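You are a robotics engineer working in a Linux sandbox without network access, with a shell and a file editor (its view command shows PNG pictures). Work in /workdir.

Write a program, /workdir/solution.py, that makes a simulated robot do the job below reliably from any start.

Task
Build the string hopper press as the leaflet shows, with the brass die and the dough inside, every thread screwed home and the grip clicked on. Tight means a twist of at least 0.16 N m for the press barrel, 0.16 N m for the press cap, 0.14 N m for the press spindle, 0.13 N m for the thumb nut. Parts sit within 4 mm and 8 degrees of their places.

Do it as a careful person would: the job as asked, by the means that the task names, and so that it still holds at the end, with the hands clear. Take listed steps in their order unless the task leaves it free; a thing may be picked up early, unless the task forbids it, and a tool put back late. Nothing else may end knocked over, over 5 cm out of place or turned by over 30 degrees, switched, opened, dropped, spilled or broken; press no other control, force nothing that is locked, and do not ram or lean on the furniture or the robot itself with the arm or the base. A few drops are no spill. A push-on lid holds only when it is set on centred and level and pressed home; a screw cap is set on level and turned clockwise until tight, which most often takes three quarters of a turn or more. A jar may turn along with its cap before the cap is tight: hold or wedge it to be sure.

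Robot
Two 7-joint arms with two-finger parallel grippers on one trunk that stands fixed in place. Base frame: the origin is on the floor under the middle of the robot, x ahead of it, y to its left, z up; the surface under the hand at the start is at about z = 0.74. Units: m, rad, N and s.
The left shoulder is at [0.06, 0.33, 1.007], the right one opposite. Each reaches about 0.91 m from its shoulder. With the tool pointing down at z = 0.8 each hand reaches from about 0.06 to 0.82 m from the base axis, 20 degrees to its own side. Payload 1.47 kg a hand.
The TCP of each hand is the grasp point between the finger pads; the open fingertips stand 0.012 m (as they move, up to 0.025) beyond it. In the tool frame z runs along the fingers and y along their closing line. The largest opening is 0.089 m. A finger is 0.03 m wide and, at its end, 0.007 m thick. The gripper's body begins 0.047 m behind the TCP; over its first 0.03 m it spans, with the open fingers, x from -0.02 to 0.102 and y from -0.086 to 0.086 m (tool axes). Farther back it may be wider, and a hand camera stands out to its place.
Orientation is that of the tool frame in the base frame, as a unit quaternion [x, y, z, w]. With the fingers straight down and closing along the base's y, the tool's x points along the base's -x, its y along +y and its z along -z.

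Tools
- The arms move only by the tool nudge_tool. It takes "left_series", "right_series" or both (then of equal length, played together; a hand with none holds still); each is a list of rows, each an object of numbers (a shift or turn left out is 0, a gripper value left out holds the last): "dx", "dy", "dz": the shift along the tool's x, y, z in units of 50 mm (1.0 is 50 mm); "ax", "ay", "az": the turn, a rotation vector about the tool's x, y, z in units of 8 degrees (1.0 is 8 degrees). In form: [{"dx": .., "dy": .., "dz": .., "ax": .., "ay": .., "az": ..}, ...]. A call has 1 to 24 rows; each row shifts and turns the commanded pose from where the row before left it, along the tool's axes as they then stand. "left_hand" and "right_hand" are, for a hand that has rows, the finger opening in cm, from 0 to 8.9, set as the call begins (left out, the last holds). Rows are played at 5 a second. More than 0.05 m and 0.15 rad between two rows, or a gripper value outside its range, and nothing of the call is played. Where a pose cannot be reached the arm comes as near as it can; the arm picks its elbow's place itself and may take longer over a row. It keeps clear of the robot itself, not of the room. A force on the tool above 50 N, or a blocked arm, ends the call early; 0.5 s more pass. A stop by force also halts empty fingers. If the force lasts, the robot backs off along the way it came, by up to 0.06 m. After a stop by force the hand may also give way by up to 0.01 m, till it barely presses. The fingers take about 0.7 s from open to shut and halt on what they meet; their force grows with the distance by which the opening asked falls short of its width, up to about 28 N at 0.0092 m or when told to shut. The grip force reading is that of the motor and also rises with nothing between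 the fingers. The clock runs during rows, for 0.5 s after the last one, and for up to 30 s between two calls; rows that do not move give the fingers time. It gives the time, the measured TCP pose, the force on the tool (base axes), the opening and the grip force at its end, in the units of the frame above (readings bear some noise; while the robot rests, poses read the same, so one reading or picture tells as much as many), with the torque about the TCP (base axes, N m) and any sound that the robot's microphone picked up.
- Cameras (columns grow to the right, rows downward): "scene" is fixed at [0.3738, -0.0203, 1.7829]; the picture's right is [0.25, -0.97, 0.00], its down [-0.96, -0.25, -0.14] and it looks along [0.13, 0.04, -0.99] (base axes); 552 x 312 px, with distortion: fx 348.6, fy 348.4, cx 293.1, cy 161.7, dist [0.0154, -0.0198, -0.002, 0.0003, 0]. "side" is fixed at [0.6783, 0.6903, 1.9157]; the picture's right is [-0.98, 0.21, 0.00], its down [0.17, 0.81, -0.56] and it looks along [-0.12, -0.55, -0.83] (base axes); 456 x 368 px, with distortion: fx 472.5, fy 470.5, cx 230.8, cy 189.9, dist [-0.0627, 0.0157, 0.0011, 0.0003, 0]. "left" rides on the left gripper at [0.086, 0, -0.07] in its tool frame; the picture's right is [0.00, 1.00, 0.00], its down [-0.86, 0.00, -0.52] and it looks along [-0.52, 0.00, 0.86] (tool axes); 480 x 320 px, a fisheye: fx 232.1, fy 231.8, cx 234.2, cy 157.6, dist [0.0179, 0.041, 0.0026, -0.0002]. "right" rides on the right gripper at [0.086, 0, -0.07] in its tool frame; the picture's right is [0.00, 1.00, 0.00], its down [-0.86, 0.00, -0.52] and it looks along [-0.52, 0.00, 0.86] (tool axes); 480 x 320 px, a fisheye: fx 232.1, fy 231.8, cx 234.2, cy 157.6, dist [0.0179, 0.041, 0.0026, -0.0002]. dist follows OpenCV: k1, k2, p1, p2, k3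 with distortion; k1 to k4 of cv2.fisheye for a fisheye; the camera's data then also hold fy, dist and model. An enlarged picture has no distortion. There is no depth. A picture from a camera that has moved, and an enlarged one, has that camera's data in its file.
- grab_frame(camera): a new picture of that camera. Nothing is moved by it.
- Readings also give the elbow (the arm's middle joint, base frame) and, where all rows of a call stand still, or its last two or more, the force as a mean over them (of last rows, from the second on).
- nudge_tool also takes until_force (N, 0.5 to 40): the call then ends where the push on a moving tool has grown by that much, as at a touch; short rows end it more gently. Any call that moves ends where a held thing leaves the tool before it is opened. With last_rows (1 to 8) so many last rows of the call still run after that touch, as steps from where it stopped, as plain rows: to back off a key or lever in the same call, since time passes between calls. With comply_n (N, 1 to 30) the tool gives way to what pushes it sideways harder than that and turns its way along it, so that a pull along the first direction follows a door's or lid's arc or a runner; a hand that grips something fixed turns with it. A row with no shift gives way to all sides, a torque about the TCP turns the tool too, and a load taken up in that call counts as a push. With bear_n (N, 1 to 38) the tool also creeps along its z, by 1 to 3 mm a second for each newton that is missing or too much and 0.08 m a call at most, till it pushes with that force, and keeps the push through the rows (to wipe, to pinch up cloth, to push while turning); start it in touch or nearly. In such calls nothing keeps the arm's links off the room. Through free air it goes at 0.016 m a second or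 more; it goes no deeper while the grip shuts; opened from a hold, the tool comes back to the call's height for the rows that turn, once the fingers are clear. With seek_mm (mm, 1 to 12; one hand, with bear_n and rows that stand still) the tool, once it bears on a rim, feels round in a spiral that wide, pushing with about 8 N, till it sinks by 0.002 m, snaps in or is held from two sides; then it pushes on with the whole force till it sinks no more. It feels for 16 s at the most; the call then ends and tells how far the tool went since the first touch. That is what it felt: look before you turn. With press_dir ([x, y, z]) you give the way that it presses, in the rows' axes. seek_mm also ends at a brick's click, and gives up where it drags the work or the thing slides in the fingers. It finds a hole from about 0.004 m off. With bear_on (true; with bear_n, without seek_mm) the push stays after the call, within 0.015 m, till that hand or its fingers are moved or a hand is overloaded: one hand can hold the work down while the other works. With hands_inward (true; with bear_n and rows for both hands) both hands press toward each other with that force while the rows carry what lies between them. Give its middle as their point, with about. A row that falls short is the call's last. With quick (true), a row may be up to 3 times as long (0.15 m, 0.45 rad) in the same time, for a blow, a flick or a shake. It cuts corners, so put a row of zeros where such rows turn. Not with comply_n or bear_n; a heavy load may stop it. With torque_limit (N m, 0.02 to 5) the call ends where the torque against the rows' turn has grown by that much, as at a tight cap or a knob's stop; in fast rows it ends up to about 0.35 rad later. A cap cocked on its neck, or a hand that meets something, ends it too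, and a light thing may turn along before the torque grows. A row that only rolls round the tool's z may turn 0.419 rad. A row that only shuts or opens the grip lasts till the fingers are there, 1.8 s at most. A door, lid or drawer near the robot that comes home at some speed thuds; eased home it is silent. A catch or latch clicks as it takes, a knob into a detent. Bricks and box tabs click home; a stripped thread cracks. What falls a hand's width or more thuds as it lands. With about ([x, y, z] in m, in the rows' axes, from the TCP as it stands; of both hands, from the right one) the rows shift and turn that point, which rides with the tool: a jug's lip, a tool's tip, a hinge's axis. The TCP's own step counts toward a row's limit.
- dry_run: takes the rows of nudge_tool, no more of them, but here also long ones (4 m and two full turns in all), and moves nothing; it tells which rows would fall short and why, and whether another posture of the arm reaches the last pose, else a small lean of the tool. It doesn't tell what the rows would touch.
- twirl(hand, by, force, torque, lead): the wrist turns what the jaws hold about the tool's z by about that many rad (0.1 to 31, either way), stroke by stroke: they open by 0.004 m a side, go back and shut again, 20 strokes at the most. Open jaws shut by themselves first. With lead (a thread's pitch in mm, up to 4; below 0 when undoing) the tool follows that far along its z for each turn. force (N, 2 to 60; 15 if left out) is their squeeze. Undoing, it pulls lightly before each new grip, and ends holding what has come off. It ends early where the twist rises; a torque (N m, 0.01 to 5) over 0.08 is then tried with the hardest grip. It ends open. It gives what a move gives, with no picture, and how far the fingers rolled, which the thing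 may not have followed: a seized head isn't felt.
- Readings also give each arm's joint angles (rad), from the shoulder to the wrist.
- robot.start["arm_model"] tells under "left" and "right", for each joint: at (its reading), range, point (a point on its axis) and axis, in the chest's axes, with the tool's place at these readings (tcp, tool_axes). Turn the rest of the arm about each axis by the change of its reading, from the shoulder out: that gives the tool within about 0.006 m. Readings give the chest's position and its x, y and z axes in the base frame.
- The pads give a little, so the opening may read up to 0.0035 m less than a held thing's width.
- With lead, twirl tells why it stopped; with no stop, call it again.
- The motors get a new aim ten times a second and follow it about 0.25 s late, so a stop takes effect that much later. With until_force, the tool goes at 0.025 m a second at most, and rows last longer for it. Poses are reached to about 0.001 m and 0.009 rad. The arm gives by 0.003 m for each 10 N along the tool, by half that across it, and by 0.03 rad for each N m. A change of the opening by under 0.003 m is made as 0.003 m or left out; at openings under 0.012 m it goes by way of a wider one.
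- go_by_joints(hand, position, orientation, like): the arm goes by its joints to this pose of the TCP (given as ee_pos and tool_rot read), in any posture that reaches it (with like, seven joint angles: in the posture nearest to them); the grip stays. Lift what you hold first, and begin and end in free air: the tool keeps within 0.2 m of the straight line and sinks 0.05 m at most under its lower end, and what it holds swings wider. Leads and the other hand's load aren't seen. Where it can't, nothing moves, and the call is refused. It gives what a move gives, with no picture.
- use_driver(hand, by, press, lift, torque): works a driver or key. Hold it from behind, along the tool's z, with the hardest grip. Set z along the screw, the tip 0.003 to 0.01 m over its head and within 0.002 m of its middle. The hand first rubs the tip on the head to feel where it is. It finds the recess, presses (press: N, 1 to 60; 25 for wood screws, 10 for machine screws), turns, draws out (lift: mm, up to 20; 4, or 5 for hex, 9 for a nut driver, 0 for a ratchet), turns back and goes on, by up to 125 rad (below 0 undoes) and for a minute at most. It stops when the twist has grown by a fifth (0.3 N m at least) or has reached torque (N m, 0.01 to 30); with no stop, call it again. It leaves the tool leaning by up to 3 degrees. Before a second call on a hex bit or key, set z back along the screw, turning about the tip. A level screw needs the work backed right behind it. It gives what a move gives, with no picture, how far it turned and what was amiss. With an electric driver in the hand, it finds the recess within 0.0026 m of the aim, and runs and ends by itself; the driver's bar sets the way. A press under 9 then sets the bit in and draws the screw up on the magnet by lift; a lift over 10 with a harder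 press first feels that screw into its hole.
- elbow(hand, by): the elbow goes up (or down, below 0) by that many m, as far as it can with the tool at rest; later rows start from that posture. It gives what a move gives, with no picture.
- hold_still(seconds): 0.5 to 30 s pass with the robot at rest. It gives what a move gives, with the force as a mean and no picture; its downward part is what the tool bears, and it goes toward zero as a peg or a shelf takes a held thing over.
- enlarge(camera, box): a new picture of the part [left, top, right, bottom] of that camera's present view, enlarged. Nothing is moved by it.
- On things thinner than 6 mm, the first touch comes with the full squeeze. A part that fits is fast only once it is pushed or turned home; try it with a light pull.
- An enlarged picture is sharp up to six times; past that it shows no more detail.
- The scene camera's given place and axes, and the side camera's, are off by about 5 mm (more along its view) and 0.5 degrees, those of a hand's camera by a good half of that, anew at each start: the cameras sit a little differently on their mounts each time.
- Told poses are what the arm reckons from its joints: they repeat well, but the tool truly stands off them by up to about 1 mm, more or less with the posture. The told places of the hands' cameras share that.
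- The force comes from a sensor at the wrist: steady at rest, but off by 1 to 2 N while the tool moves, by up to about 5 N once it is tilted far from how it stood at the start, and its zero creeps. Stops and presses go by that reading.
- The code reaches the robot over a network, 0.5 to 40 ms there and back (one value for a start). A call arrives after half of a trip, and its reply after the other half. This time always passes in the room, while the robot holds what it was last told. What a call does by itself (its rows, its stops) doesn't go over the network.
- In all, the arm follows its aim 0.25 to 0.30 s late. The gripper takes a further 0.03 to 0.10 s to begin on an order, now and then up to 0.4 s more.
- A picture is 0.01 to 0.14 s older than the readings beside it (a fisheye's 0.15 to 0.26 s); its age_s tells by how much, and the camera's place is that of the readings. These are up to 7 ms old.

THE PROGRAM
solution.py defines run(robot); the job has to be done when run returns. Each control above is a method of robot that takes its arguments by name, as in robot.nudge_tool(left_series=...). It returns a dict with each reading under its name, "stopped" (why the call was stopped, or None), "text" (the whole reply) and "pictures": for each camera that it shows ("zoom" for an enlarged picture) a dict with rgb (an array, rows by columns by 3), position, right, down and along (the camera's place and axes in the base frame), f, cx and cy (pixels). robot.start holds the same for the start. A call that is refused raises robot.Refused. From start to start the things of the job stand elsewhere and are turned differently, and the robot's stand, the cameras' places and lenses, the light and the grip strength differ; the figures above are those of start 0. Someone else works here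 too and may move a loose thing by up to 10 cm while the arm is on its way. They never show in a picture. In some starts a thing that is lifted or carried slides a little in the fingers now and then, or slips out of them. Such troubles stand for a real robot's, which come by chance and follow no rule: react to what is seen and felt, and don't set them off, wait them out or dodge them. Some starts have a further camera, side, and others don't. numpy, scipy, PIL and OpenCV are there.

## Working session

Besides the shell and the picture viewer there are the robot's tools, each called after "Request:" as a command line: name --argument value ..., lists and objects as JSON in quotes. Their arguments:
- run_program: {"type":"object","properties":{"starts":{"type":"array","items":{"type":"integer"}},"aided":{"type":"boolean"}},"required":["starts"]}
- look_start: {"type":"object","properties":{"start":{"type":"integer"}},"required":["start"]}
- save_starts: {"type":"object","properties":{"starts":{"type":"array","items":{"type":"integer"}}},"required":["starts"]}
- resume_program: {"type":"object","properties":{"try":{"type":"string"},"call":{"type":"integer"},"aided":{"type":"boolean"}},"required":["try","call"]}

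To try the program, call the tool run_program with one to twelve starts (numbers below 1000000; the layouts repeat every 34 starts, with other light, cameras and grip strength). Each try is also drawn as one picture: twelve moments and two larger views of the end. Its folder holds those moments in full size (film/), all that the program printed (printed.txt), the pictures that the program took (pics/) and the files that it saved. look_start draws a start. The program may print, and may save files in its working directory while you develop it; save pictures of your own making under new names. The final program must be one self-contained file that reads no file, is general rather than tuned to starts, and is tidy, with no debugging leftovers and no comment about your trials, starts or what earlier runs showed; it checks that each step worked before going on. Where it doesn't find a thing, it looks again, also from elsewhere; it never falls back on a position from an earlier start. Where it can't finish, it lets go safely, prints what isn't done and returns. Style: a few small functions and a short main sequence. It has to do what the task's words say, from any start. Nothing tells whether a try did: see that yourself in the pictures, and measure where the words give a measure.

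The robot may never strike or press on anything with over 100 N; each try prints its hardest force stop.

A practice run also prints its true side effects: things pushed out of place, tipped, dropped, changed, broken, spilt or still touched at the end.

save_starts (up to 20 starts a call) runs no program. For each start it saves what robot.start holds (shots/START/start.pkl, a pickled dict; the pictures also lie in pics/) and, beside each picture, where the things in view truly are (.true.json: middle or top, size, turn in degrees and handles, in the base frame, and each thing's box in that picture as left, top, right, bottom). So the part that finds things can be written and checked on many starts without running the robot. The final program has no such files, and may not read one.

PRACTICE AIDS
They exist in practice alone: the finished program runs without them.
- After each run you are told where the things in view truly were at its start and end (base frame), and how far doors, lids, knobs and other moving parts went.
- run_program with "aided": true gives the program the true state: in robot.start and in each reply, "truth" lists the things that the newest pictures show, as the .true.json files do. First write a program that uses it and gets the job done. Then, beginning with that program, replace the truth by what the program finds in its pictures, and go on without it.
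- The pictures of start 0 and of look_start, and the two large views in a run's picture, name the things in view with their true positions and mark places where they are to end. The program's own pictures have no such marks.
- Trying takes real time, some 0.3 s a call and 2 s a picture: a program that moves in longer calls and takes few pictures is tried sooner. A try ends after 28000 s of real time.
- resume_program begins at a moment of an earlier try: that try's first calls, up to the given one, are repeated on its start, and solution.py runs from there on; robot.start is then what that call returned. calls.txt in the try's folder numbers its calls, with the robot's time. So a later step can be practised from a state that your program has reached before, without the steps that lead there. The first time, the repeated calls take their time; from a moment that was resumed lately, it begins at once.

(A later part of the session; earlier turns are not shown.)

```bash
cd /workdir && wc -l src/*.py && cat src/50_job.py
```

```text
   93 src/00_head.py
  147 src/10_shapes.py
  108 src/15_things.py
  189 src/20_vision.py
  163 src/25_find.py
  253 src/30_arm.py
  169 src/40_plan.py
  459 src/50_job.py
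 1581 total


# ---------------------------------------------------------------- looking

BOARD_SPOTS = [(0.67, 0.28), (0.67, -0.28), (0.67, 0)]
SURVEYS = ((BOARD_SPOTS, 0), (BOARD_SPOTS[::-1], 0.2), ([(0.76, 0.13), (0.76, -0.13)], 0),
           ([(0.42, -0.3), (0.42, 0), (0.42, 0.3)], 0), ([(0.62, 0.55), (0.62, -0.55)], 0))
SURE = {"brass": 0.55, "pale": 0.36, "red": 0.42, "iron": 0.6}


def overviews(cell, spots, back):
    """Pictures of these places on the table, from high above and so far back."""
    points = [np.array([*spot, BOARD_TOP]) for spot in spots]
    offsets = 0.45 * unit(0.45 * Z - (back + np.array([[0], [0.08], [0.16]])) * X)
    return [cell.arms_for(point - MM * Y)[0].look_from(point, 0.27, offsets, np.array([0, 2, 4])) for point in points]


def calibrate(arm):
    """Learns how the hand's camera sits, from pictures of the stand with the wrist turned five ways."""
    neck, views = apply(arm.cell.places[STAND], 0.092 * Z), []
    out = unit((neck - arm.shoulder) * (X + Y))
    for roll, height, back, least in ((-110, 0.06, 0, 0), (0, 0.06, 0, 0), (110, 0.06, 0, 0),
                                      (0, 0.15, 0.05, 0), (0, 0.08, 0, 25)):
        leans = least + np.arange(0, 48, 12)
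        axes = turn(np.cross(out, Z) * leans[:, None] * DEG) @ frame(-Z, turn(Z * roll * DEG) @ out)
        arm.go(pose(neck + height * Z - back * out, axes), leans / 10)
        arm.stay(opening=WIDE)
        views.append(arm.look(neck, 0.05))
    arm.lens.correction = np.eye(4)
    score, where = fit(STAND, arm.cell.places[STAND], views, 0.012, (20, 1, 0.05, 0.01), calibrate=True)
    if score < SURE["iron"]:
        raise Trouble("the stand is not where it was")
    move_press(arm.cell, where)


def move_press(cell, stand):
    shift = stand[:3, 3] - cell.places[STAND][:3, 3]
    cell.places.update({thing: shifted(where, shift) for thing, where in cell.places.items() if cell.on_press(thing)})


def find_loose_things(cell, views):
    """Finds all that is not yet on the press. As long as something is missing, it looks from further
    viewpoints, and thinks again about what it was not sure of."""
    sought = [thing for thing in LOOSE if not cell.on_press(thing)]
    for more in SURVEYS:
        views = views if more is SURVEYS[0] else views + overviews(cell, *more)
        for thing in sought:
            cell.places.pop(thing, None)
        scores = recognise(sought, views, cell.places, cell.refuted)
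        if len(scores) == len(sought):
            return
        sought = [thing for thing in sought if scores.get(thing, 0) < 0.8 or thing is STAR_DIE]


def set_up(cell):
    """Finds everything, and has both cameras calibrated."""
    cell.places = {TABLE: pose(TABLE_TOP * Z)}
    views = overviews(cell, *SURVEYS[0])
    cell.places[STAND] = cell.places[LEGS] = find_stand(views)
    cell.places.update(find_furniture(views))
    for arm in cell.arms[::-1]:
        calibrate(arm)
    cell.places[BOARD] = cell.places[SOCKET] = fit(BOARD, cell.places[BOARD], views, 0.01, (30, 0.01, 0.01, 10))[1]
    find_loose_things(cell, views)


def survey(cell):
    """Finds the press and the loose things anew."""
    views = overviews(cell, *SURVEYS[0])
    stand = find_stand(views)
    if norm((stand - cell.places[STAND])[:2, 3]) > 2.5 * MM:
        move_press(cell, stand)
        inspect(cell.arms[1], STAND)
    find_loose_things(cell, views)


def close_views(arm, thing):
    """Two pictures of the thing from near by, each aslant to its axis."""
    where = arm.cell.places[thing]
    middle, skin = apply(where, thing.middle), apply(where, thing.skin)
    upper = skin[np.argsort(-skin[:, 2])[:len(skin) // 3:3]]
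    offsets = np.vstack([0.23 * (heading(np.arange(12) * 30 * DEG) * np.sin(tilt) + Z * np.cos(tilt))
                         for tilt in np.array([25, 38, 50]) * DEG])
    slant = np.arccos(np.abs(unit(offsets) @ where[:3, 2]))
    costs = (np.abs(slant - 38 * DEG) / (25 * DEG) + 0.4 * arm.cell.chance.random(len(offsets))
             + 6 * hidden(upper, middle + offsets, arm.cell.all_but(thing)))
    one = arm.look_from(middle, thing.radius + 0.02, offsets, costs)
    costs += np.maximum(55 * DEG - angle_between(offsets, one.eye - middle), 0) / (8 * DEG)
    return [one, arm.look_from(middle, thing.radius + 0.02, offsets, costs)]


def sightings(cell, thing, views):
    """Rated poses of a thing that was last seen loose, or on the press; there it is likeliest upright."""
    where = cell.places[thing]
    if thing is STAND or not cell.on_press(thing):
        return candidates(thing, views, cell.places, 0 if thing is STAND else 5, [where])
    found = candidates(thing, views, cell.places, 0, [] if thing in cell.mounted else [where])
    for height, angle in itertools.product({thing.seat, thing.home}, range(-36, 37, 18) if thing.folds else [0]):
        upright = pose(seat(cell, thing, height)[:3, 3], frame(Z, turn(Z * angle * DEG) @ where[:3, 0]))
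        score, upright = fit(thing, upright, views, 3.5 * MM, (1.5, 2, 0.3, 10))
        found.append((score + 0.12, thing, upright))
    lowest = apply(seat(cell, thing, thing.home - 3.5), thing.middle)[2]
    return [(score - 0.4 * (apply(where, thing.middle)[2] < lowest), thing, where) for score, _, where in found]


def inspect(arm, thing):
    """Measures the thing's pose from near by, and that of its loose neighbours."""
    cell, views = arm.cell, close_views(arm, thing)
    score, _, where = max(sightings(cell, thing, views), key=first)
    if score < SURE[thing.stuff]:
        if thing not in cell.mounted:
            cell.refuted.append((thing, apply(cell.places.pop(thing), thing.middle)))
        raise Trouble(f"the {thing.name} is not where it was")
    if thing is STAND:
        return move_press(cell, where)
    if thing is DOUGH and where[:3, 2] @ (unit(arm.shoulder - where[:3, 3]) * (X + Y) / 2 + Z) < 0:
        where = flipped(thing, where)
    cell.places[thing] = where
    for other, at in cell.all_but(thing).items():
        if other in LOOSE and not cell.on_press(other) and norm((at - where)[:3, 3]) < 0.1:
            score, at = fit(other, at, views, 5 * MM, (3, 1, 3, 3))
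            if score > SURE[other.stuff] + 0.15:
                cell.places[other] = at


def is_at(cell, part, height, within):
    """Whether the part was seen upright on the press at that height, within so many mm."""
    where = cell.places[part]
    off = where[:3, 3] - seat(cell, part, height)[:3, 3]
    tilt = angle_between(where[:3, 2], Z) / DEG
    return norm(off[:2]) < 3.5 * MM and abs(off[2]) < within * MM and tilt < (13 if part.radius < 0.02 or part is CRANK else 7)


def measure_load(arm):
    """Finds how the part sits in the fingers: it may have slid on their pads, or swung between them.
    The further a pose is from the expected one, the more clearly the picture has to show it."""
    def belief(sighting):
        score, where = sighting
        slide = norm(apply(where @ inverse(held), pinch) - pinch)
        return score - angle_between(where[:3, 2], held[:3, 2]) / (60 * DEG) - slide / 0.05

    part, held, closing = arm.load.part, arm.held, arm.tool[:3, 1]
    views = [arm.look(apply(held, part.middle), part.radius + 0.012)]
    pinch = apply(arm.tool, (fingertip(arm.opening) - 0.008) * Z)
    slid = [shifted(turned(held, closing * angle * DEG, pinch), -drop * MM * Z)
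            for angle in range(-24, 25, 12) for drop in (0, 5, 10)]
    where = max((fit(part, guess, views, 4 * MM, (2, 0.3, 1, 5), closing) for guess in slid), key=belief)[1]
    arm.load = arm.load._replace(grip=inverse(where) @ arm.tool)


def measure_press(arm, part):
    """Measures, from where the hand is, the part onto which this one goes."""
    cell, below = arm.cell, part.onto
    view = arm.look(seat(cell, part, part.sunk)[:3, 3], 0.045)
    score, where = fit(below, cell.places[below], [view], 4 * MM, (3, 0.3, 0.01, 1))
    if score < SURE[below.stuff] - 0.15:
        raise Trouble(f"the {below.name} is not where it was")
    cell.places[below] = where


# ---------------------------------------------------------------- handling

def come_to(arm, tool):
    """Travels to a pose that has been planned as free."""
    arm.other.park()
    joints, awkward = arm.solve(tool[None])
    if np.isinf(awkward[0]):
        raise Trouble(f"out of the {arm.name} arm's reach")
    arm.travel(joints[0])


def approach(arm, hold):
    """Brings the open fingers round the part, after a last look at it."""
    part, places = hold.part, arm.cell.places
    arm.stay(opening=hold.opening)
    come_to(arm, backed(places[part] @ hold.grip, STANDOFF))
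    arm.stay()
    view = arm.look(apply(places[part], part.middle), part.radius + 0.012)
    score, places[part] = fit(part, places[part], [view], 3 * MM, (2, 0.3, 0.5, 1))
    if score < SURE[part.stuff] - 0.15:
        raise Trouble(f"the {part.name} is not where it was")
    goal = places[part] @ hold.grip
    arm.line(backed(goal, STANDOFF - 0.01))
    if arm.line(goal, step=0.005, until_force=5) and norm((arm.tool - goal)[:3, 3]) > 2.5 * MM:
        raise Trouble(f"the fingers met something beside the {part.name}")


def grasp(arm, hold):
    """Takes hold of the part; the dough gently."""
    approach(arm, hold)
    soft = hold.part is DOUGH
    if arm.stay(2, opening=hold.width - 4.6 * MM if soft else 0):
        arm.stay(2, opening=hold.width - 4.6 * MM if soft else 0)
    if arm.read("grip_force") < 1 if soft else not -4.5 * MM < arm.opening - hold.width < 2.5 * MM:
        arm.stay(opening=hold.opening)
        raise Trouble(f"the fingers missed the {hold.part.name}")
    arm.load = hold._replace(grip=inverse(arm.cell.places.pop(hold.part)) @ arm.tool)


def back_off(arm):
    """Draws the empty hand back. If the fingers catch on something, it tries them narrower and wider."""
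    goal, opening = backed(arm.tool, STANDOFF), arm.opening
    for change in (0, -0.008, 0.01):
        if change:
            arm.stay(2, opening=np.clip(opening + change, 0, WIDE))
        if not arm.line(goal, step=0.005, until_force=7):
            return
    raise Trouble(f"the {arm.name} hand is caught")


def release(arm):
    """Lets go of the load and backs off."""
    hold, arm.cell.places[arm.load.part] = arm.load, arm.held
    arm.load = None
    arm.stay(2, opening=hold.opening)
    back_off(arm)


def pick(cell, part):
    """Lifts the part with the arm that can do so best, and gives that arm."""
    ways = []
    for arm in cell.arms_for(cell.places[part][:3, 3]):
        arm.other.park()
        cost, hold = plan_hold(arm, part)
        if hold and cost < 8 and part is not STAND and plan_seat(arm, hold) is None:
            cost += 8
        ways.append((cost + len(ways), arm, hold))
        if cost < 6.5:
            break
    _, arm, hold = min(ways, key=first)
    if hold is None:
        raise Trouble(f"no way to take hold of the {part.name}")
    grasp(arm, hold)
    if part is not STAND:
        arm.line(shifted(arm.tool, LIFT * Z), step=0.012)
    return arm


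def set_down(arm):
    """Puts the load on a free spot, turned as far toward upright as the wrist allows."""
    goal = plan_rest(arm) @ arm.load.grip
    come_to(arm, shifted(goal, LIFT * Z))
    arm.line(shifted(goal, 0.012 * Z), step=0.012)
    arm.line(shifted(goal, -2 * MM * Z), step=0.004, until_force=3.5)
    release(arm)


def lower(arm, goal):
    """Lowers the load gently into its place, feeling round for it if it meets the rim. Tells whether it sank."""
    part = arm.load.part
    for force in (2, 3, 4):
        if force > 2:
            arm.stay(3, bear_n=force, seek_mm=4, press_dir=(-Z @ arm.tool[:3, :3]).tolist())
        height = arm.held[2, 3] - goal[2, 3] + (part.sunk == part.seat) * 7.5 * MM
        arm.line(shifted(arm.tool, -height * Z), step=MM, until_force=force)
        off = (arm.held - goal)[:3, 3]
        if off[2] < 2.6 * MM or norm(off[:2]) > 3.5 * MM:
            return norm(off[:2]) < 3.5 * MM and off[2] > -6.5 * MM
    return False


def hover(arm, goal):
    """Carries the load to near its place on the press, such that the camera sees both."""
    part, grip = arm.load[:2]
    entry = shifted(goal, (part.entry - part.sunk) * MM * Z)
    steps = np.linspace(-0.1, 0.1, 9)
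    shifts = np.array(list(itertools.product(steps, steps, (0.03, 0.06))))
    tools = shifted(entry @ grip, shifts)
    rim = apply(inverse(tools), entry[:3, 3] + circle(part.bands[0].radius * MM + 0.004, -0.005, 0.01))
    in_hand = {hand_shape(round(arm.opening / MM))[0]: np.eye(4), part: inverse(grip)}
    astray = angle_between(rim.mean(axis=1) - arm.camera[:3, 3], arm.camera[:3, 2]) / (29 * DEG)
    arm.go(tools, 7 * hidden(rim, arm.camera[:3, 3], in_hand, 3 * MM) + astray**4 + norm(shifts) / 0.05)
    arm.stay()


def set_on(arm, goal):
    """Sets the load on the press, near the goal. Beside the press, both are measured from the one camera."""
    cell, part = arm.cell, arm.load.part
    rise = (part.entry - part.sunk) * MM
    for twist in (0, 4, -4, 0):
        hover(arm, goal)
        if part is not DOUGH and arm.opening > 9 * MM:  # else it is squeezed out of shape, or hidden by the fingers
            measure_load(arm)
        if not arm.loaded or angle_between(arm.held[:3, 2], Z) > 30 * DEG:
            raise Trouble(f"the {part.name} has slipped in the fingers")
        measure_press(arm, part)
        poses = seats(cell, part)[0]
        goal = poses[(poses[:, :3, 0] @ arm.held[:3, 0]).argmax()]
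        goal = pose(goal[:3, 3], goal[:3, :3] @ turn(Z * twist * DEG) if part is CRANK else frame(Z, arm.held[:3, 0]))
        for height in (rise + 0.025, rise + 6 * MM, rise + 4 * MM):
            arm.line(shifted(goal @ arm.load.grip, height * Z), step=0.012)
        if lower(arm, goal):
            release(arm)
            cell.places[part] = shifted(goal, (part.seat - part.sunk) * MM * Z)
            return
        arm.line(shifted(arm.tool, (rise + 0.02) * Z), step=0.012)
    raise Trouble(f"the {part.name} does not go on")


def bring_near(cell):
    """Slides the stand, which is too heavy to lift, as far as it takes to work on it from above."""
    stand = cell.places[STAND][:3, 3]
    shifts = np.array(list(itertools.product(np.arange(-0.15, 0.05, 0.005), np.arange(-0.15, 0.15, 0.005), [0])))
    beyond = np.max([norm((stand + shifts - arm.shoulder) * (X + Y)) - reach
                     for arm, reach in zip(cell.arms, (0.67, 0.635))], axis=0)
    paths = stand + shifts[:, None] * np.linspace(0, 1, 16)[:, None] + 5 * MM * Z
    room = distance_to(cell.all_but(TABLE, BOARD, STAND, LEGS), paths, 0.1)
    overhang = BOARD.distance(apply(inverse(cell.places[BOARD]), stand + shifts)[:, None] * (X + Y) + circle(0.065, 0, 0.03))
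    free = (room.min(axis=1) >= min(0.088, room[0, 0] - MM)) & (overhang.max(axis=1) < MM)
    shift = shifts[np.argmin(np.where(free, 8 * np.maximum(beyond, 0), 9) + norm(shifts))]
    if norm(shift) > 0.02 and cell.mounted == [STAND, LEGS]:
        arm = pick(cell, STAND)
        try:
            arm.line(shifted(arm.tool, shift), step=0.008)
        finally:
            cell.places[LEGS] = pose([*arm.held[:2, 3], stand[2]])
            release(arm)
            cell.places[STAND] = cell.places[LEGS]
        inspect(arm, STAND)


def from_above(cell, part, grip, width):
    """The arm and the hold, turned about the part's axis, with which the part is best reached from above."""
    grips, opening = spins(24) @ grip, min(width + 0.012, WIDE)
    for arm in sorted(cell.arms, key=lambda arm: norm(arm.tool[:3, 3] - cell.places[part][:3, 3])):
        arm.other.park()
        tools = cell.places[part] @ grips
        cost, k = choose(arm, tools, np.abs(arm.solve(tools)[0][:, 6]) / 2, width, opening, cell.all_but(part))
        if np.isfinite(cost):
            return arm, Hold(part, grips[k], width, opening)
    raise Trouble(f"the {part.name} is out of reach")


def screw(cell, part):
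    """Turns the part till it is tight. Gives the arm that did so."""
    band = part.bands[0]
    height = max(band.low + 1.5, band.high - 22) * MM + fingertip(2 * band.radius * MM)
    arm, hold = from_above(cell, part, pose(height * Z, frame(-Z, X)), 2 * band.radius * MM)
    approach(arm, hold)
    start = arm.tool
    for _ in range(4):
        text = cell.call("twirl", hand=arm.name, by=20, force=20, torque=part.twist, lead=part.pitch)["text"]
        if "stopped" in text:
            break
    cell.places[part] = shifted(cell.places[part], (arm.tool - start)[2, 3] * Z)
    back_off(arm)
    if "rose to the torque" not in text:
        raise Trouble(f"the {part.name} does not get tight")
    return arm


def click(cell, part):
    """Presses the part down with shut fingers till it is heard to snap. Gives the arm that did so."""
    arm, hold = from_above(cell, part, pose((part.hull[:, 2].max() + 0.008 + fingertip(0)) * Z, frame(-Z, X)), 0)
    above = cell.places[part] @ hold.grip
    arm.stay(opening=0)
    come_to(arm, backed(above, STANDOFF))
    arm.line(above, step=0.012)
    for force in (14, 24, 36):
        if "snap" not in cell.heard:
            arm.line(shifted(above, -0.03 * Z), step=0.002, until_force=force)
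            arm.line(above, step=0.005)
    arm.line(backed(above, STANDOFF), step=0.015)
    if "snap" not in cell.heard:
        raise Trouble(f"the {part.name} does not click")
    return arm


# ---------------------------------------------------------------- the job

def secure(cell):
    """Takes what lies on its round side away from the board's far edge: at a jog it would roll out of reach."""
    for part in (GRIP, DOUGH, BARREL):
        where = cell.places.get(part)
        if where is not None and abs(where[2, 2]) < 0.5:
            middle = apply(inverse(cell.places[BOARD]) @ where, part.middle)
            if abs(middle[0] - BOARD.hull[:, 0].max()) < 0.015:
                inspect(cell.arms_for(where[:3, 3])[0], part)
                set_down(pick(cell, part))


def place(cell, part):
    """Gets the part from wherever it lies to its seat on the press."""
    if part not in cell.places:
        cell.places[part] = seat(cell, part, part.seat)
    arm = cell.arms_for(cell.places[part][:3, 3])[0]
    for _ in range(6):
        inspect(arm, part)
        if is_at(cell, part, (part.seat + part.home) / 2, 3 + (part.seat - part.home) / 2):
            return
        arm = pick(cell, part)
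        goal = plan_seat(arm, arm.load)
        if goal is None:
            set_down(arm)
        else:
            set_on(arm, goal)
    raise Trouble(f"the {part.name} does not stay in place")


def mount(cell, part):
    """Does one step of the leaflet and checks it."""
    bring_near(cell)
    if part is GRIP:
        inspect(cell.arms[1], CRANK)
    place(cell, part)
    if part.pitch or part is GRIP:
        cell.places[part] = pose(cell.places[part][:3, 3], frame(Z, cell.places[part][:3, 0]))
        inspect((screw if part.pitch else click)(cell, part), part)
        if not is_at(cell, part, part.home, 2.5):
            raise Trouble(f"the {part.name} is not home")
    if part is not CRANK:
        cell.places[part] = pose(cell.places[part][:3, 3], frame(Z, cell.places[part][:3, 0]))
    cell.mounted.append(part)


def check_threads(cell):
    """Tries the thumb nut once more: its twist passes through every thread of the press."""
    screw(cell, NUT)


def clear_hands(cell):
    """Sets down what the hands hold and parks them."""
    for arm in cell.arms:
        if np.abs(arm.joints - PARKED).max() > 0.3:
            if arm.loaded:
                arm.line(shifted(arm.tool, 0.03 * Z), step=0.012)
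                set_down(arm)
            elif arm.tool[2, 3] < 1.05:
                arm.load = None
                back_off(arm)
            arm.load = None
            arm.park()


def persist(cell, step, *arguments):
    """Does a step; after a mishap, clears the hands, looks round and does it again. Tells whether it worked."""
    for attempt in range(12):
        try:
            if attempt:
                clear_hands(cell)
                if step is not set_up:
                    survey(cell)
            step(cell, *arguments)
            return True
        except (Trouble, cell.robot.Refused) as trouble:
            print(f"Trouble: {trouble}")
    return False


def run(robot):
    cell = Cell(robot)
    ready = persist(cell, set_up)
    if ready:
        persist(cell, secure)
    if not (ready and all(persist(cell, mount, part) for part in PARTS)):
        print("Not done:", ", ".join(part.name for part in PARTS if part not in cell.mounted))
    elif not persist(cell, check_threads):
        print("Not done: the last check that the threads are tight")
    persist(cell, clear_hands)
```

```bash
cd /workdir && cat src/40_plan.py
```

```text
# ---------------------------------------------------------------- choosing how to hold a part

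STANDOFF, LIFT = 0.05, 0.05
SLANTS = pose(axes=turn(np.arange(-75, 76, 5)[:, None] * DEG * Y) @ frame(-Z, X))


def backed(tools, distance):
    return tools @ pose(-distance * Z)


@cache
def pinches(part, band):
    """Tool poses, in the part's frame, that pinch it at this band; how insecure each is; and the cost
    of setting the part down from it."""
    tip, step = fingertip(2 * band.radius * MM), max((band.high - band.low) / 20, 1) * MM
    line = spaced(np.array([band.x, 0, band.low]) * MM, np.array([band.x, 0, band.high]) * MM, step / 2)
    centre = pose(line.mean(axis=0), turn(Z * 90 * DEG * band.lengthwise))
    slants = pose(axes=turn(np.arange(-180, 180, 15)[:, None] * DEG * Y) @ frame(-Z, X))
    offsets = np.array(list(itertools.product(range(-28, 29, 4), [0], range(-20, 24)))) * step
    grips = (centre @ slants[:, None] @ pose(offsets - tip * Z)).reshape(-1, 4, 4)
    local = apply(inverse(grips), line)
    depth = tip - local[..., 2]
    touching = (np.abs(local[..., 0]) < 14 * MM) & (depth > 0) & (depth < 26 * MM)
    count, deepest = touching.sum(axis=1) + 1e-9, (depth * touching).max(axis=1) + 1e-9
    contact, aside = touching @ line / count[:, None], np.abs(np.sum(local[..., 0] * touching, axis=1)) / count
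    costs = (10 * MM / (count * step))**2 + (5 * MM / deepest)**2 + norm(contact - part.middle) / 0.05 + aside / 0.025
    hand, points, _ = hand_shape(round(2 * band.radius + 3))
    for back in (0, 10 * MM, 20 * MM):
        grips, costs = grips[costs < 4.5], costs[costs < 4.5]
        gaps = np.minimum(hand.distance(apply(inverse(backed(grips, back)), part.skin)).min(axis=1),
                          part.distance(apply(backed(grips, back), points[points[:, 2] > tip - 0.04])).min(axis=1))
        costs[gaps < 1.1 * MM] = np.inf
    grips, costs = grips[costs < 4.5], costs[costs < 4.5]
    turns = centre @ spins(2 if part.folds == 1 else 24) @ inverse(centre)
    resting = resting_costs(part, grips, 2 * band.radius * MM)[0].min(axis=1)
    return (turns[:, None] @ grips).reshape(-1, 4, 4), *np.tile([costs, resting], len(turns))


def resting_costs(part, grips, width):
    """For each grip and each of the tool's slants: the cost of setting the part down so, which is
    least for its best way of resting, and the height from which it has to be let go."""
    _, points, margins = hand_shape(round(width / MM))
    ups = SLANTS[:, 2, :3]
    underside = (apply(inverse(grips), part.skin) @ ups.T).min(axis=1)
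    drops = np.maximum(underside - (points @ ups.T - margins[:, None]).min(axis=0) + 2.5 * MM, 0)
    up = (grips[:, :3, :3] @ ups.T).swapaxes(1, 2)[:, :, None]
    off = angle_between(up, part.rests[:, 2]) if part.folds == 1 else np.abs(angle_between(up, Z) - part.tilts)
    topples = angle_between(up[:, :, 0], Z) > part.tilts[part.tilts < 100 * DEG].max() + 10 * DEG
    costs = off[..., 0] / (18 * DEG) + off.min(axis=-1) / (8 * DEG) + 12 * topples
    return costs + drops / (3 * MM) + lean_costs(SLANTS, 77) / 2, drops


def awkwardness(arm, tools):
    """Roughly how hard each of many poses is to reach."""
    keys = np.round(tools[:, :3] * [20, 20, 20, 40]).reshape(-1, 12)
    _, samples, kinds = np.unique(keys, axis=0, return_index=True, return_inverse=True)
    return arm.solve(tools[samples])[1][kinds]


def choose(arm, tools, costs, width, opening, things):
    """The cost and number of the pose to which the open hand can best come, there to shut to this
    width and lift. The cost is infinite if there is none."""
    order, corners = np.flatnonzero(np.isfinite(costs)), hand_shape(round(width / MM))[0].hull
    order = np.concatenate([chunk[distance_to(things, apply(tools[chunk], corners), 2 * MM).min(axis=1) > MM]
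                            for chunk in np.array_split(order, len(order) // 2000 + 1)])
    bounds = costs[order] + awkwardness(arm, tools[order])
    order, bounds, best = order[np.argsort(bounds)], np.sort(bounds), (np.inf, None)
    for start in range(0, min(np.isfinite(bounds).sum(), 6000), 60):
        if bounds[start] > best[0] - 0.3:
            break
        chunk = order[start:start + 60]
        joints, awkward = arm.solve(tools[chunk])
        for aloof in (backed(tools[chunk], STANDOFF), shifted(tools[chunk], LIFT * Z)):
            awkward = np.maximum(awkward, arm.solve(aloof, joints)[1])
        room = np.min([arm.room(joints, gape, things, tools=poses) for gape, poses in (
            (width, tools[chunk]), (opening, tools[chunk]), (opening, backed(tools[chunk], 0.015)),
            (opening, backed(tools[chunk], STANDOFF)), (width, shifted(tools[chunk], 0.02 * Z)))], axis=0)
        awkward += 0.15 * np.abs(joints - arm.joints).max(axis=1)
        totals = costs[chunk] + awkward + np.where(room > MM, (2 * MM / np.maximum(room, MM))**2, np.inf)
        best = min(best, (totals.min(), chunk[totals.argmin()]), key=first)
    return best


def lean_costs(tools, most):
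    lean = angle_between(tools[..., :3, 2], -Z)
    return np.where(lean < most * DEG, (lean / (45 * DEG))**2, np.inf)


def seat(cell, part, height):
    """The pose of the part on the press, with its underside at that height in mm."""
    below = cell.places[part.onto]
    spot = apply(below, np.array([PIN, 0, 20]) * MM) if part is GRIP else below[:3, 3]
    return pose([*spot[:2], cell.places[STAND][2, 3] + height * MM], frame(Z, below[:3, 0]))


def seats(cell, part):
    """The turns in which the part can be set on, and what speaks against each."""
    poses = seat(cell, part, part.sunk) @ spins(4 if part is CRANK else 12)
    return poses, (1 + poses[:, 0, 0]) * (part is CRANK)


def mounting_costs(part, grips, width):
    """How hard it is to set the part on with these grips; the camera has to look down on it."""
    lowest = (grips[..., 2, :3] @ hand_shape(round(width / MM))[0].hull[:32].T).min(axis=-1) + grips[..., 2, 3]
    sight = angle_between(grips[..., :3, :3] @ [-0.77, 0, 0.63], -Z)
    return np.where((lowest > (part.free + 1.2) * MM) & (sight < 70 * DEG), lean_costs(grips, 77), np.inf)


def onward_costs(arm, part, grips, width):
    """What it takes to carry the part to the press and set it on, from each of these grips."""
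    costs = mounting_costs(part, grips, width)
    direct = np.isfinite(costs)
    poses, against = seats(arm.cell, part)
    costs[direct] += np.min([awkwardness(arm, shifted(where, LIFT * Z) @ grips[direct]) + cost
                             for where, cost in zip(poses, against)], axis=0)
    return costs


def plan_hold(arm, part):
    """The cost of the best way to pick the part up, and that way."""
    where, best = arm.cell.places[part], (np.inf, None)
    level = np.eye(4) if part.folds == 1 else inverse(where) @ pose(where[:3, 3], frame(where[:3, 2], Z + 0.01 * X))
    for (gap, tight), (rank, band) in itertools.product(((12, 0), (7, 2.5)), enumerate(part.bands)):
        width = 2 * band.radius * MM
        grips, costs, resting = pinches(part, band)
        grips = level @ grips
        costs = costs + lean_costs(where @ grips, 62) + 1.5 * rank + tight
        grips, costs, resting = (values[costs < best[0]] for values in (grips, costs, resting))
        if part is not STAND:
            costs = costs + np.minimum(onward_costs(arm, part, grips, width), 6 + resting)
        opening = min(width + gap * MM, WIDE)
        cost, k = choose(arm, where @ grips, np.where(costs < best[0], costs, np.inf), width, opening, arm.cell.all_but(part))
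        if cost < best[0]:
            best = cost, Hold(part, grips[k], width, opening)
    return best


def plan_seat(arm, hold):
    """The pose in which to set the part on the press, if it can be as it is held."""
    part, grip, width, opening = hold
    poses, against = seats(arm.cell, part)
    ways = against + mounting_costs(replace(part, free=part.free - 2), grip, width)
    cost, k = choose(arm, shifted(poses @ grip, 2 * MM * Z), ways, width, opening, arm.cell.all_but(part))
    return poses[k] if np.isfinite(cost) else None


def free_spot(arm, radius):
    """A level place with room round it, near the hand and in reach of both arms."""
    places = arm.cell.places
    spots = np.array(list(itertools.product(np.arange(0.3, 0.7, 0.02), np.arange(-0.45, 0.45, 0.02), [BOARD_TOP])))
    heights = np.array([[floor(places, spot + offset) for offset in circle(radius + 0.015, 0, radius)] for spot in spots])
    crowding = np.maximum(radius + 0.07 - distance_to(arm.cell.all_but(TABLE, BOARD), spots + 0.01 * Z, 0.2), 0)
    costs = (np.ptp(heights, axis=1) * 200 + crowding * 20 + norm(spots - arm.tool[:3, 3])
             + sum(3 * np.maximum(np.abs(norm((spots - each.shoulder)[:, :2]) - 0.5) - 0.1, 0) for each in arm.cell.arms))
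    return np.r_[spots[costs.argmin(), :2], heights[costs.argmin()].max()]


def plan_rest(arm):
    """The pose in which to set the load down: as near to its best way of resting as can be."""
    part, grip, width, opening = arm.load
    costs, drops = (np.tile(values[0], 12) for values in resting_costs(part, grip[None], width))
    axes = (spins(12)[:, None] @ SLANTS @ inverse(grip)).reshape(-1, 4, 4)[:, :3, :3]
    poses = shifted(part.resting(axes, free_spot(arm, part.radius)), drops[:, None] * Z)
    cost, k = choose(arm, poses @ grip, costs, width, opening, arm.cell.places)
    if np.isinf(cost):
        raise Trouble(f"no place to set the {part.name} down")
    return poses[k]
```

```bash
cd /workdir && cat src/30_arm.py
```

```text
# ---------------------------------------------------------------- the arms

PARKED = np.array([-0.5, -0.6, 0, 2.0, 0, 1.7, 0])
WIDE = 0.088


class Hold(NamedTuple):
    """A way to hold a part: the tool's pose in the part's frame, the width that is pinched, and the
    opening with which the fingers come and go."""
    part: Part
    grip: np.ndarray
    width: float
    opening: float


class Cell:
    """The robot's last reading, what it has heard, where the things were last seen, which of them
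    belong to the press by now, and where a close look did not find a thing."""

    def __init__(self, robot):
        self.robot, self.reading, self.heard = robot, robot.start, ""
        self.places = {TABLE: pose(TABLE_TOP * Z)}
        self.mounted, self.refuted = [STAND, LEGS], []
        self.chance = np.random.default_rng(0)
        self.arms = [Arm(self, "left"), Arm(self, "right")]

    def call(self, control, **arguments):
        reply = getattr(self.robot, control)(**arguments)
        self.reading = {**self.reading, **reply}
        self.heard += " ".join(line for line in reply["text"].splitlines() if "heard" in line)
        return reply

    def all_but(self, *things):
        return {thing: where for thing, where in self.places.items() if thing not in things}

    def on_press(self, thing):
        known = thing in PARTS and thing in self.places
        return thing in self.mounted or known and apply(self.places[thing], thing.middle)[2] > BOARD_TOP + 0.07

    def arms_for(self, point):
        """Both arms, the nearer one first."""
        return sorted(self.arms, key=lambda arm: norm(arm.shoulder - point))


def camera_pose(picture):
    axes = np.column_stack([picture["right"], picture["down"], picture["along"]])
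    return pose(picture["position"], Rotation.from_matrix(axes).as_matrix())


class Arm:
    """One arm with its hand, the hand's camera, and its load (a Hold) if it has one."""

    def __init__(self, cell, name):
        self.cell, self.name, self.load = cell, name, None
        model = cell.reading["arm_model"][name]
        chest = pose(cell.reading["chest position"], np.transpose(cell.reading["chest axes"]))
        self.zero, self.limits = np.array(model["at"]), np.array(model["range"]).T
        self.pivots, self.axles = apply(chest, np.array(model["point"])), unit(model["axis"] @ chest[:3, :3].T)
        self.home = chest @ pose(model["tcp"], Rotation.from_matrix(np.transpose(model["tool_axes"])).as_matrix())
        self.shoulder = self.pivots[1]
        self.fisheye, self.lens = cell.reading["pictures"][name], Lens()
        self.camera = inverse(self.tool) @ camera_pose(self.fisheye)

    @property
    def other(self):
        return next(arm for arm in self.cell.arms if arm is not self)

    def read(self, key):
        return np.array(self.cell.reading[f"{self.name}_{key}"])

    @property
    def tool(self):
        return pose(self.read("ee_pos"), Rotation.from_quat(self.read("tool_rot")).as_matrix())

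    @property
    def opening(self):
        return float(self.read("gripper_width"))

    @property
    def joints(self):
        return self.read("joint angles")

    @property
    def loaded(self):
        """Whether the load is still felt in the fingers."""
        return self.load is not None and self.opening > 2.5 * MM and self.read("grip_force") > 0.5

    @property
    def held(self):
        """The load's pose."""
        return self.tool @ inverse(self.load.grip)

    def forward(self, joints):
        """The tool's poses, and the joints' places and axes, for rows of joint angles."""
        axes, shift, pivots, axles = np.tile(np.eye(3), (len(joints), 1, 1)), 0, [], []
        for pivot, axle, angles in zip(self.pivots, self.axles, (joints - self.zero).T):
            pivots.append(axes @ pivot + shift)
            axles.append(axes @ axle)
            axes = axes @ turn(angles[:, None] * axle)
            shift = pivots[-1] - axes @ pivot
        return pose(shift, axes) @ self.home, np.stack(pivots, axis=1), np.stack(axles, axis=1)

    def solve(self, goals, seed=None):
        """Joint angles for a stack of poses, elbow up, and how awkward they are (infinite: out of reach)."""
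        joints = np.tile([0, 0.2, 0, 1.6, 0, 1.2, 0.0], (len(goals), 1)) if seed is None else seed.copy()
        if seed is None:
            wrists = goals[:, :3, 3] - 0.25 * goals[:, :3, 2] - self.shoulder
            joints[:, 0] = np.arctan2(wrists[:, 1], wrists[:, 0]) * self.axles[0, 2]
            tools, _, axles = self.forward(joints)
            joints[:, 6] = turn_between(tools, goals)[:, 2] * np.sum(axles[:, 6] * tools[:, :3, 2], axis=1)
        for count in range(24):
            tools, pivots, axles = self.forward(joints)
            twist = (tools[:, :3, :3] @ turn_between(tools, goals)[..., None])[..., 0]
            error = np.hstack([goals[:, :3, 3] - tools[:, :3, 3], twist / 4])[..., None]
            effect = np.concatenate([np.cross(axles, tools[:, None, :3, 3] - pivots), axles / 4], axis=2)
            effect[:, 2] = 0
            step = (effect @ np.linalg.solve(effect.swapaxes(1, 2) @ effect + 4e-4 * np.eye(6), error))[..., 0]
            joints += step / np.maximum(1, np.abs(step).max(axis=1, keepdims=True) / 0.4)
        joints = (joints + np.pi) % (2 * np.pi) - np.pi
        slack = np.minimum(joints - self.limits[0], self.limits[1] - joints).min(axis=1)
        slack = np.min([slack, joints[:, 3] - 0.4, np.abs(joints[:, 5]) - 0.15, 1.7 - np.abs(joints[:, 0])], axis=0)
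        reached = (norm(error[..., 0]) < MM) & (slack > 0.1)
        return joints, np.where(reached, 0.1 / np.maximum(slack, 0.1), np.inf)

    def limbs(self, joints):
        """Balls that stand for the forearm and the wrist."""
        tools, pivots, _ = self.forward(joints)
        flange = apply(tools, -0.16 * Z[None])[:, 0]
        chain = [*np.linspace(pivots[:, 3], pivots[:, 5], 7), *np.linspace(pivots[:, 6], flange, 3)]
        return np.stack(chain, axis=1), np.array([0.07] * 7 + [0.06, 0.055, 0.05])

    def room(self, joints, opening, things, load=None, tools=None, thin=1):
        """For rows of joint angles: how far the arm, the hand and its load keep from these things
        and from the other arm."""
        _, points, margins = hand_shape(round(opening / MM))
        points, margins = points[::thin], margins[::thin]
        if load:
            points = np.vstack([points, apply(inverse(load.grip), load.part.skin)])
            margins = np.pad(margins, (0, len(points) - len(margins)))
        points = apply(self.forward(joints)[0] if tools is None else tools, points)
        balls, radii = self.limbs(joints)
        others = np.vstack([self.other.limbs(self.other.joints[None])[0][0], apply(self.other.tool, -0.06 * Z)])
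        apart = norm(np.concatenate([balls, points[:, ::40]], axis=1)[:, :, None] - others).min(axis=(1, 2)) - 0.15
        return np.min([(distance_to(things, points, 0.03) - margins).min(axis=1), apart,
                       (distance_to(things, balls, 0.1) - radii).min(axis=1)], axis=0)

    def play(self, poses, opening=None, **options):
        """Moves the tool through these poses, one a row. Gives the reason if that ended early."""
        poses = np.array([self.tool, *poses])
        steps = inverse(poses[:-1]) @ poses[1:]
        values = np.hstack([steps[:, :3, 3] / 0.05, turn_between(poses[:-1], poses[1:]) / (8 * DEG)])
        rows = [dict(zip(("dx", "dy", "dz", "ax", "ay", "az"), row)) for row in values.tolist()]
        if opening is not None:
            options[self.name + "_hand"] = float(opening * 100)
        for start in range(0, len(rows), 24):
            stopped = self.cell.call("nudge_tool", **{self.name + "_series": rows[start:start + 24]}, **options)["stopped"]
            if stopped:
                return stopped

    def line(self, goal, step=0.03, **options):
        """Moves straight to the goal. With options such as until_force the move may end early."""
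        start, vector = self.tool, turn_between(self.tool, goal)
        count = int(max(norm(goal[:3, 3] - start[:3, 3]) / step, norm(vector) / 0.14)) + 1
        shares = np.arange(1, count + 1)[:, None] / count
        stopped = self.play(pose(start[:3, 3] + shares * (goal - start)[:3, 3], start[:3, :3] @ turn(shares * vector)),
                            **options)
        if stopped and "as was asked" not in stopped:
            raise Trouble(stopped)
        return stopped

    def stay(self, rows=1, **options):
        return self.play([self.tool] * rows, **options)

    def swing(self, joints, splits=3):
        """Goes straight in joint space by the robot's own control; if that refuses, in halves, or row by row."""
        goal = self.forward(joints[None])[0][0]
        try:
            stopped = self.cell.call("go_by_joints", hand=self.name, position=goal[:3, 3].tolist(), like=joints.tolist(),
                                     orientation=Rotation.from_matrix(goal[:3, :3]).as_quat().tolist())["stopped"]
        except self.cell.robot.Refused:
            if np.abs(joints - self.joints).max() > 0.6 and splits:
                self.swing((self.joints + joints) / 2, splits - 1)
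                return self.swing(joints, splits - 1)
            stopped = self.play(self.forward(spaced(self.joints, joints, 0.05)[1:])[0])
        if stopped:
            raise Trouble(stopped)

    def detours(self, joints):
        """Postures above this one, drawn back toward the shoulder."""
        tool = self.forward(joints[None])[0][0]
        back = unit((self.shoulder - tool[:3, 3]) * (X + Y))
        goals = shifted(tool, np.array([0.06, 0.13, 0.22])[:, None] * Z + np.array([0.01, 0.05, 0.12])[:, None] * back)
        found, costs = self.solve(goals, np.tile(joints * [1, 1, 0, 1, 1, 1, 1], (3, 1)))
        return [[]] + [[posture] for posture in found[np.isfinite(costs)]]

    def travel(self, joints):
        """Goes to these joint angles by the shortest way that keeps well clear of everything, or else by
        the widest. Near its ends a way may be as narrow as they are."""
        ways = itertools.product(self.detours(self.joints), ([], [PARKED]), self.detours(joints))
        routes = [np.array([self.joints, *up, *via, *down, joints]) for up, via, down in ways]
        best = (-np.inf, None)
        for route in sorted(routes, key=lambda route: norm(np.diff(route[:, :4], axis=0)).sum() + 0.1 * len(route)):
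            path = np.vstack([spaced(a, b, 0.04) for a, b in zip(route, route[1:])])
            room = self.room(path, self.opening, self.cell.places, self.load, thin=3)
            widening = np.arange(len(path)) * MM
            wanted = np.minimum(room[0] + widening, room[-1] + widening[::-1]).clip(max=20 * MM)
            if room.min() > min(room[0], room[-1], 10 * MM) - MM:
                best = max(best, ((room - wanted).min(), route), key=first)
            if best[0] > -MM:
                break
        if best[1] is None:
            raise Trouble(f"no free way for the {self.name} arm")
        for posture in best[1][1:]:
            self.swing(posture)

    def go(self, goals, costs=0):
        """Travels to the easiest of these poses that is free, and gives its number."""
        self.other.park()
        joints, awkward = self.solve(goals)
        costs = costs + awkward + 0.15 * np.abs(joints - self.joints).max(axis=1)
        for k in np.argsort(costs)[:np.isfinite(costs).sum()]:
            if self.room(joints[[k]], self.opening, self.cell.places, self.load, thin=3)[0] > 15 * MM:
                self.travel(joints[k])
                return k
        raise Trouble(f"no free pose for the {self.name} arm")

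    def park(self):
        if np.abs(self.joints - PARKED).max() > 0.3:
            self.travel(PARKED)

    def look(self, point, radius):
        """An enlarged picture of what lies within that radius of the point."""
        ray = apply(inverse(self.tool @ self.camera @ self.lens.correction), point)
        off, fisheye = angle_between(ray, Z), self.fisheye
        bent = off * np.polyval([*fisheye["dist"][::-1], 1], off**2)
        middle = unit(ray[:2]) * bent * fisheye["f"] + [fisheye["cx"], fisheye["cy"]]
        half = np.clip(np.arctan(radius / norm(ray)) * fisheye["f"], 27, 150)
        middle = np.clip(middle, half, np.array(fisheye["rgb"].shape[1::-1]) - half)
        reply = self.cell.call("enlarge", camera=self.name, box=[int(v) for v in (*middle - half, *middle + half)])
        picture = reply["pictures"]["zoom"]
        told = pose(apply(self.tool, self.camera[:3, 3]), camera_pose(picture)[:3, :3])
        return View(colours(picture["rgb"]), self.lens, told, picture["f"],
                    np.array([picture["cx"], picture["cy"]]), (hand_shape(round(self.opening / MM))[0], self.tool),
                    {**self.cell.places, self.load.part: self.held} if self.load else self.cell.places)

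    def look_from(self, point, radius, offsets, costs=0):
        """Looks at the point from the easiest of these offsets, with the hand wide open."""
        cameras = np.array([pose(point + offset, frame(-offset)) for offset in offsets])[:, None] @ spins(12)
        self.go(cameras.reshape(-1, 4, 4) @ inverse(self.camera), np.repeat(costs + np.zeros(len(offsets)), 12))
        self.stay(opening=WIDE)
        return self.look(point, radius)
```

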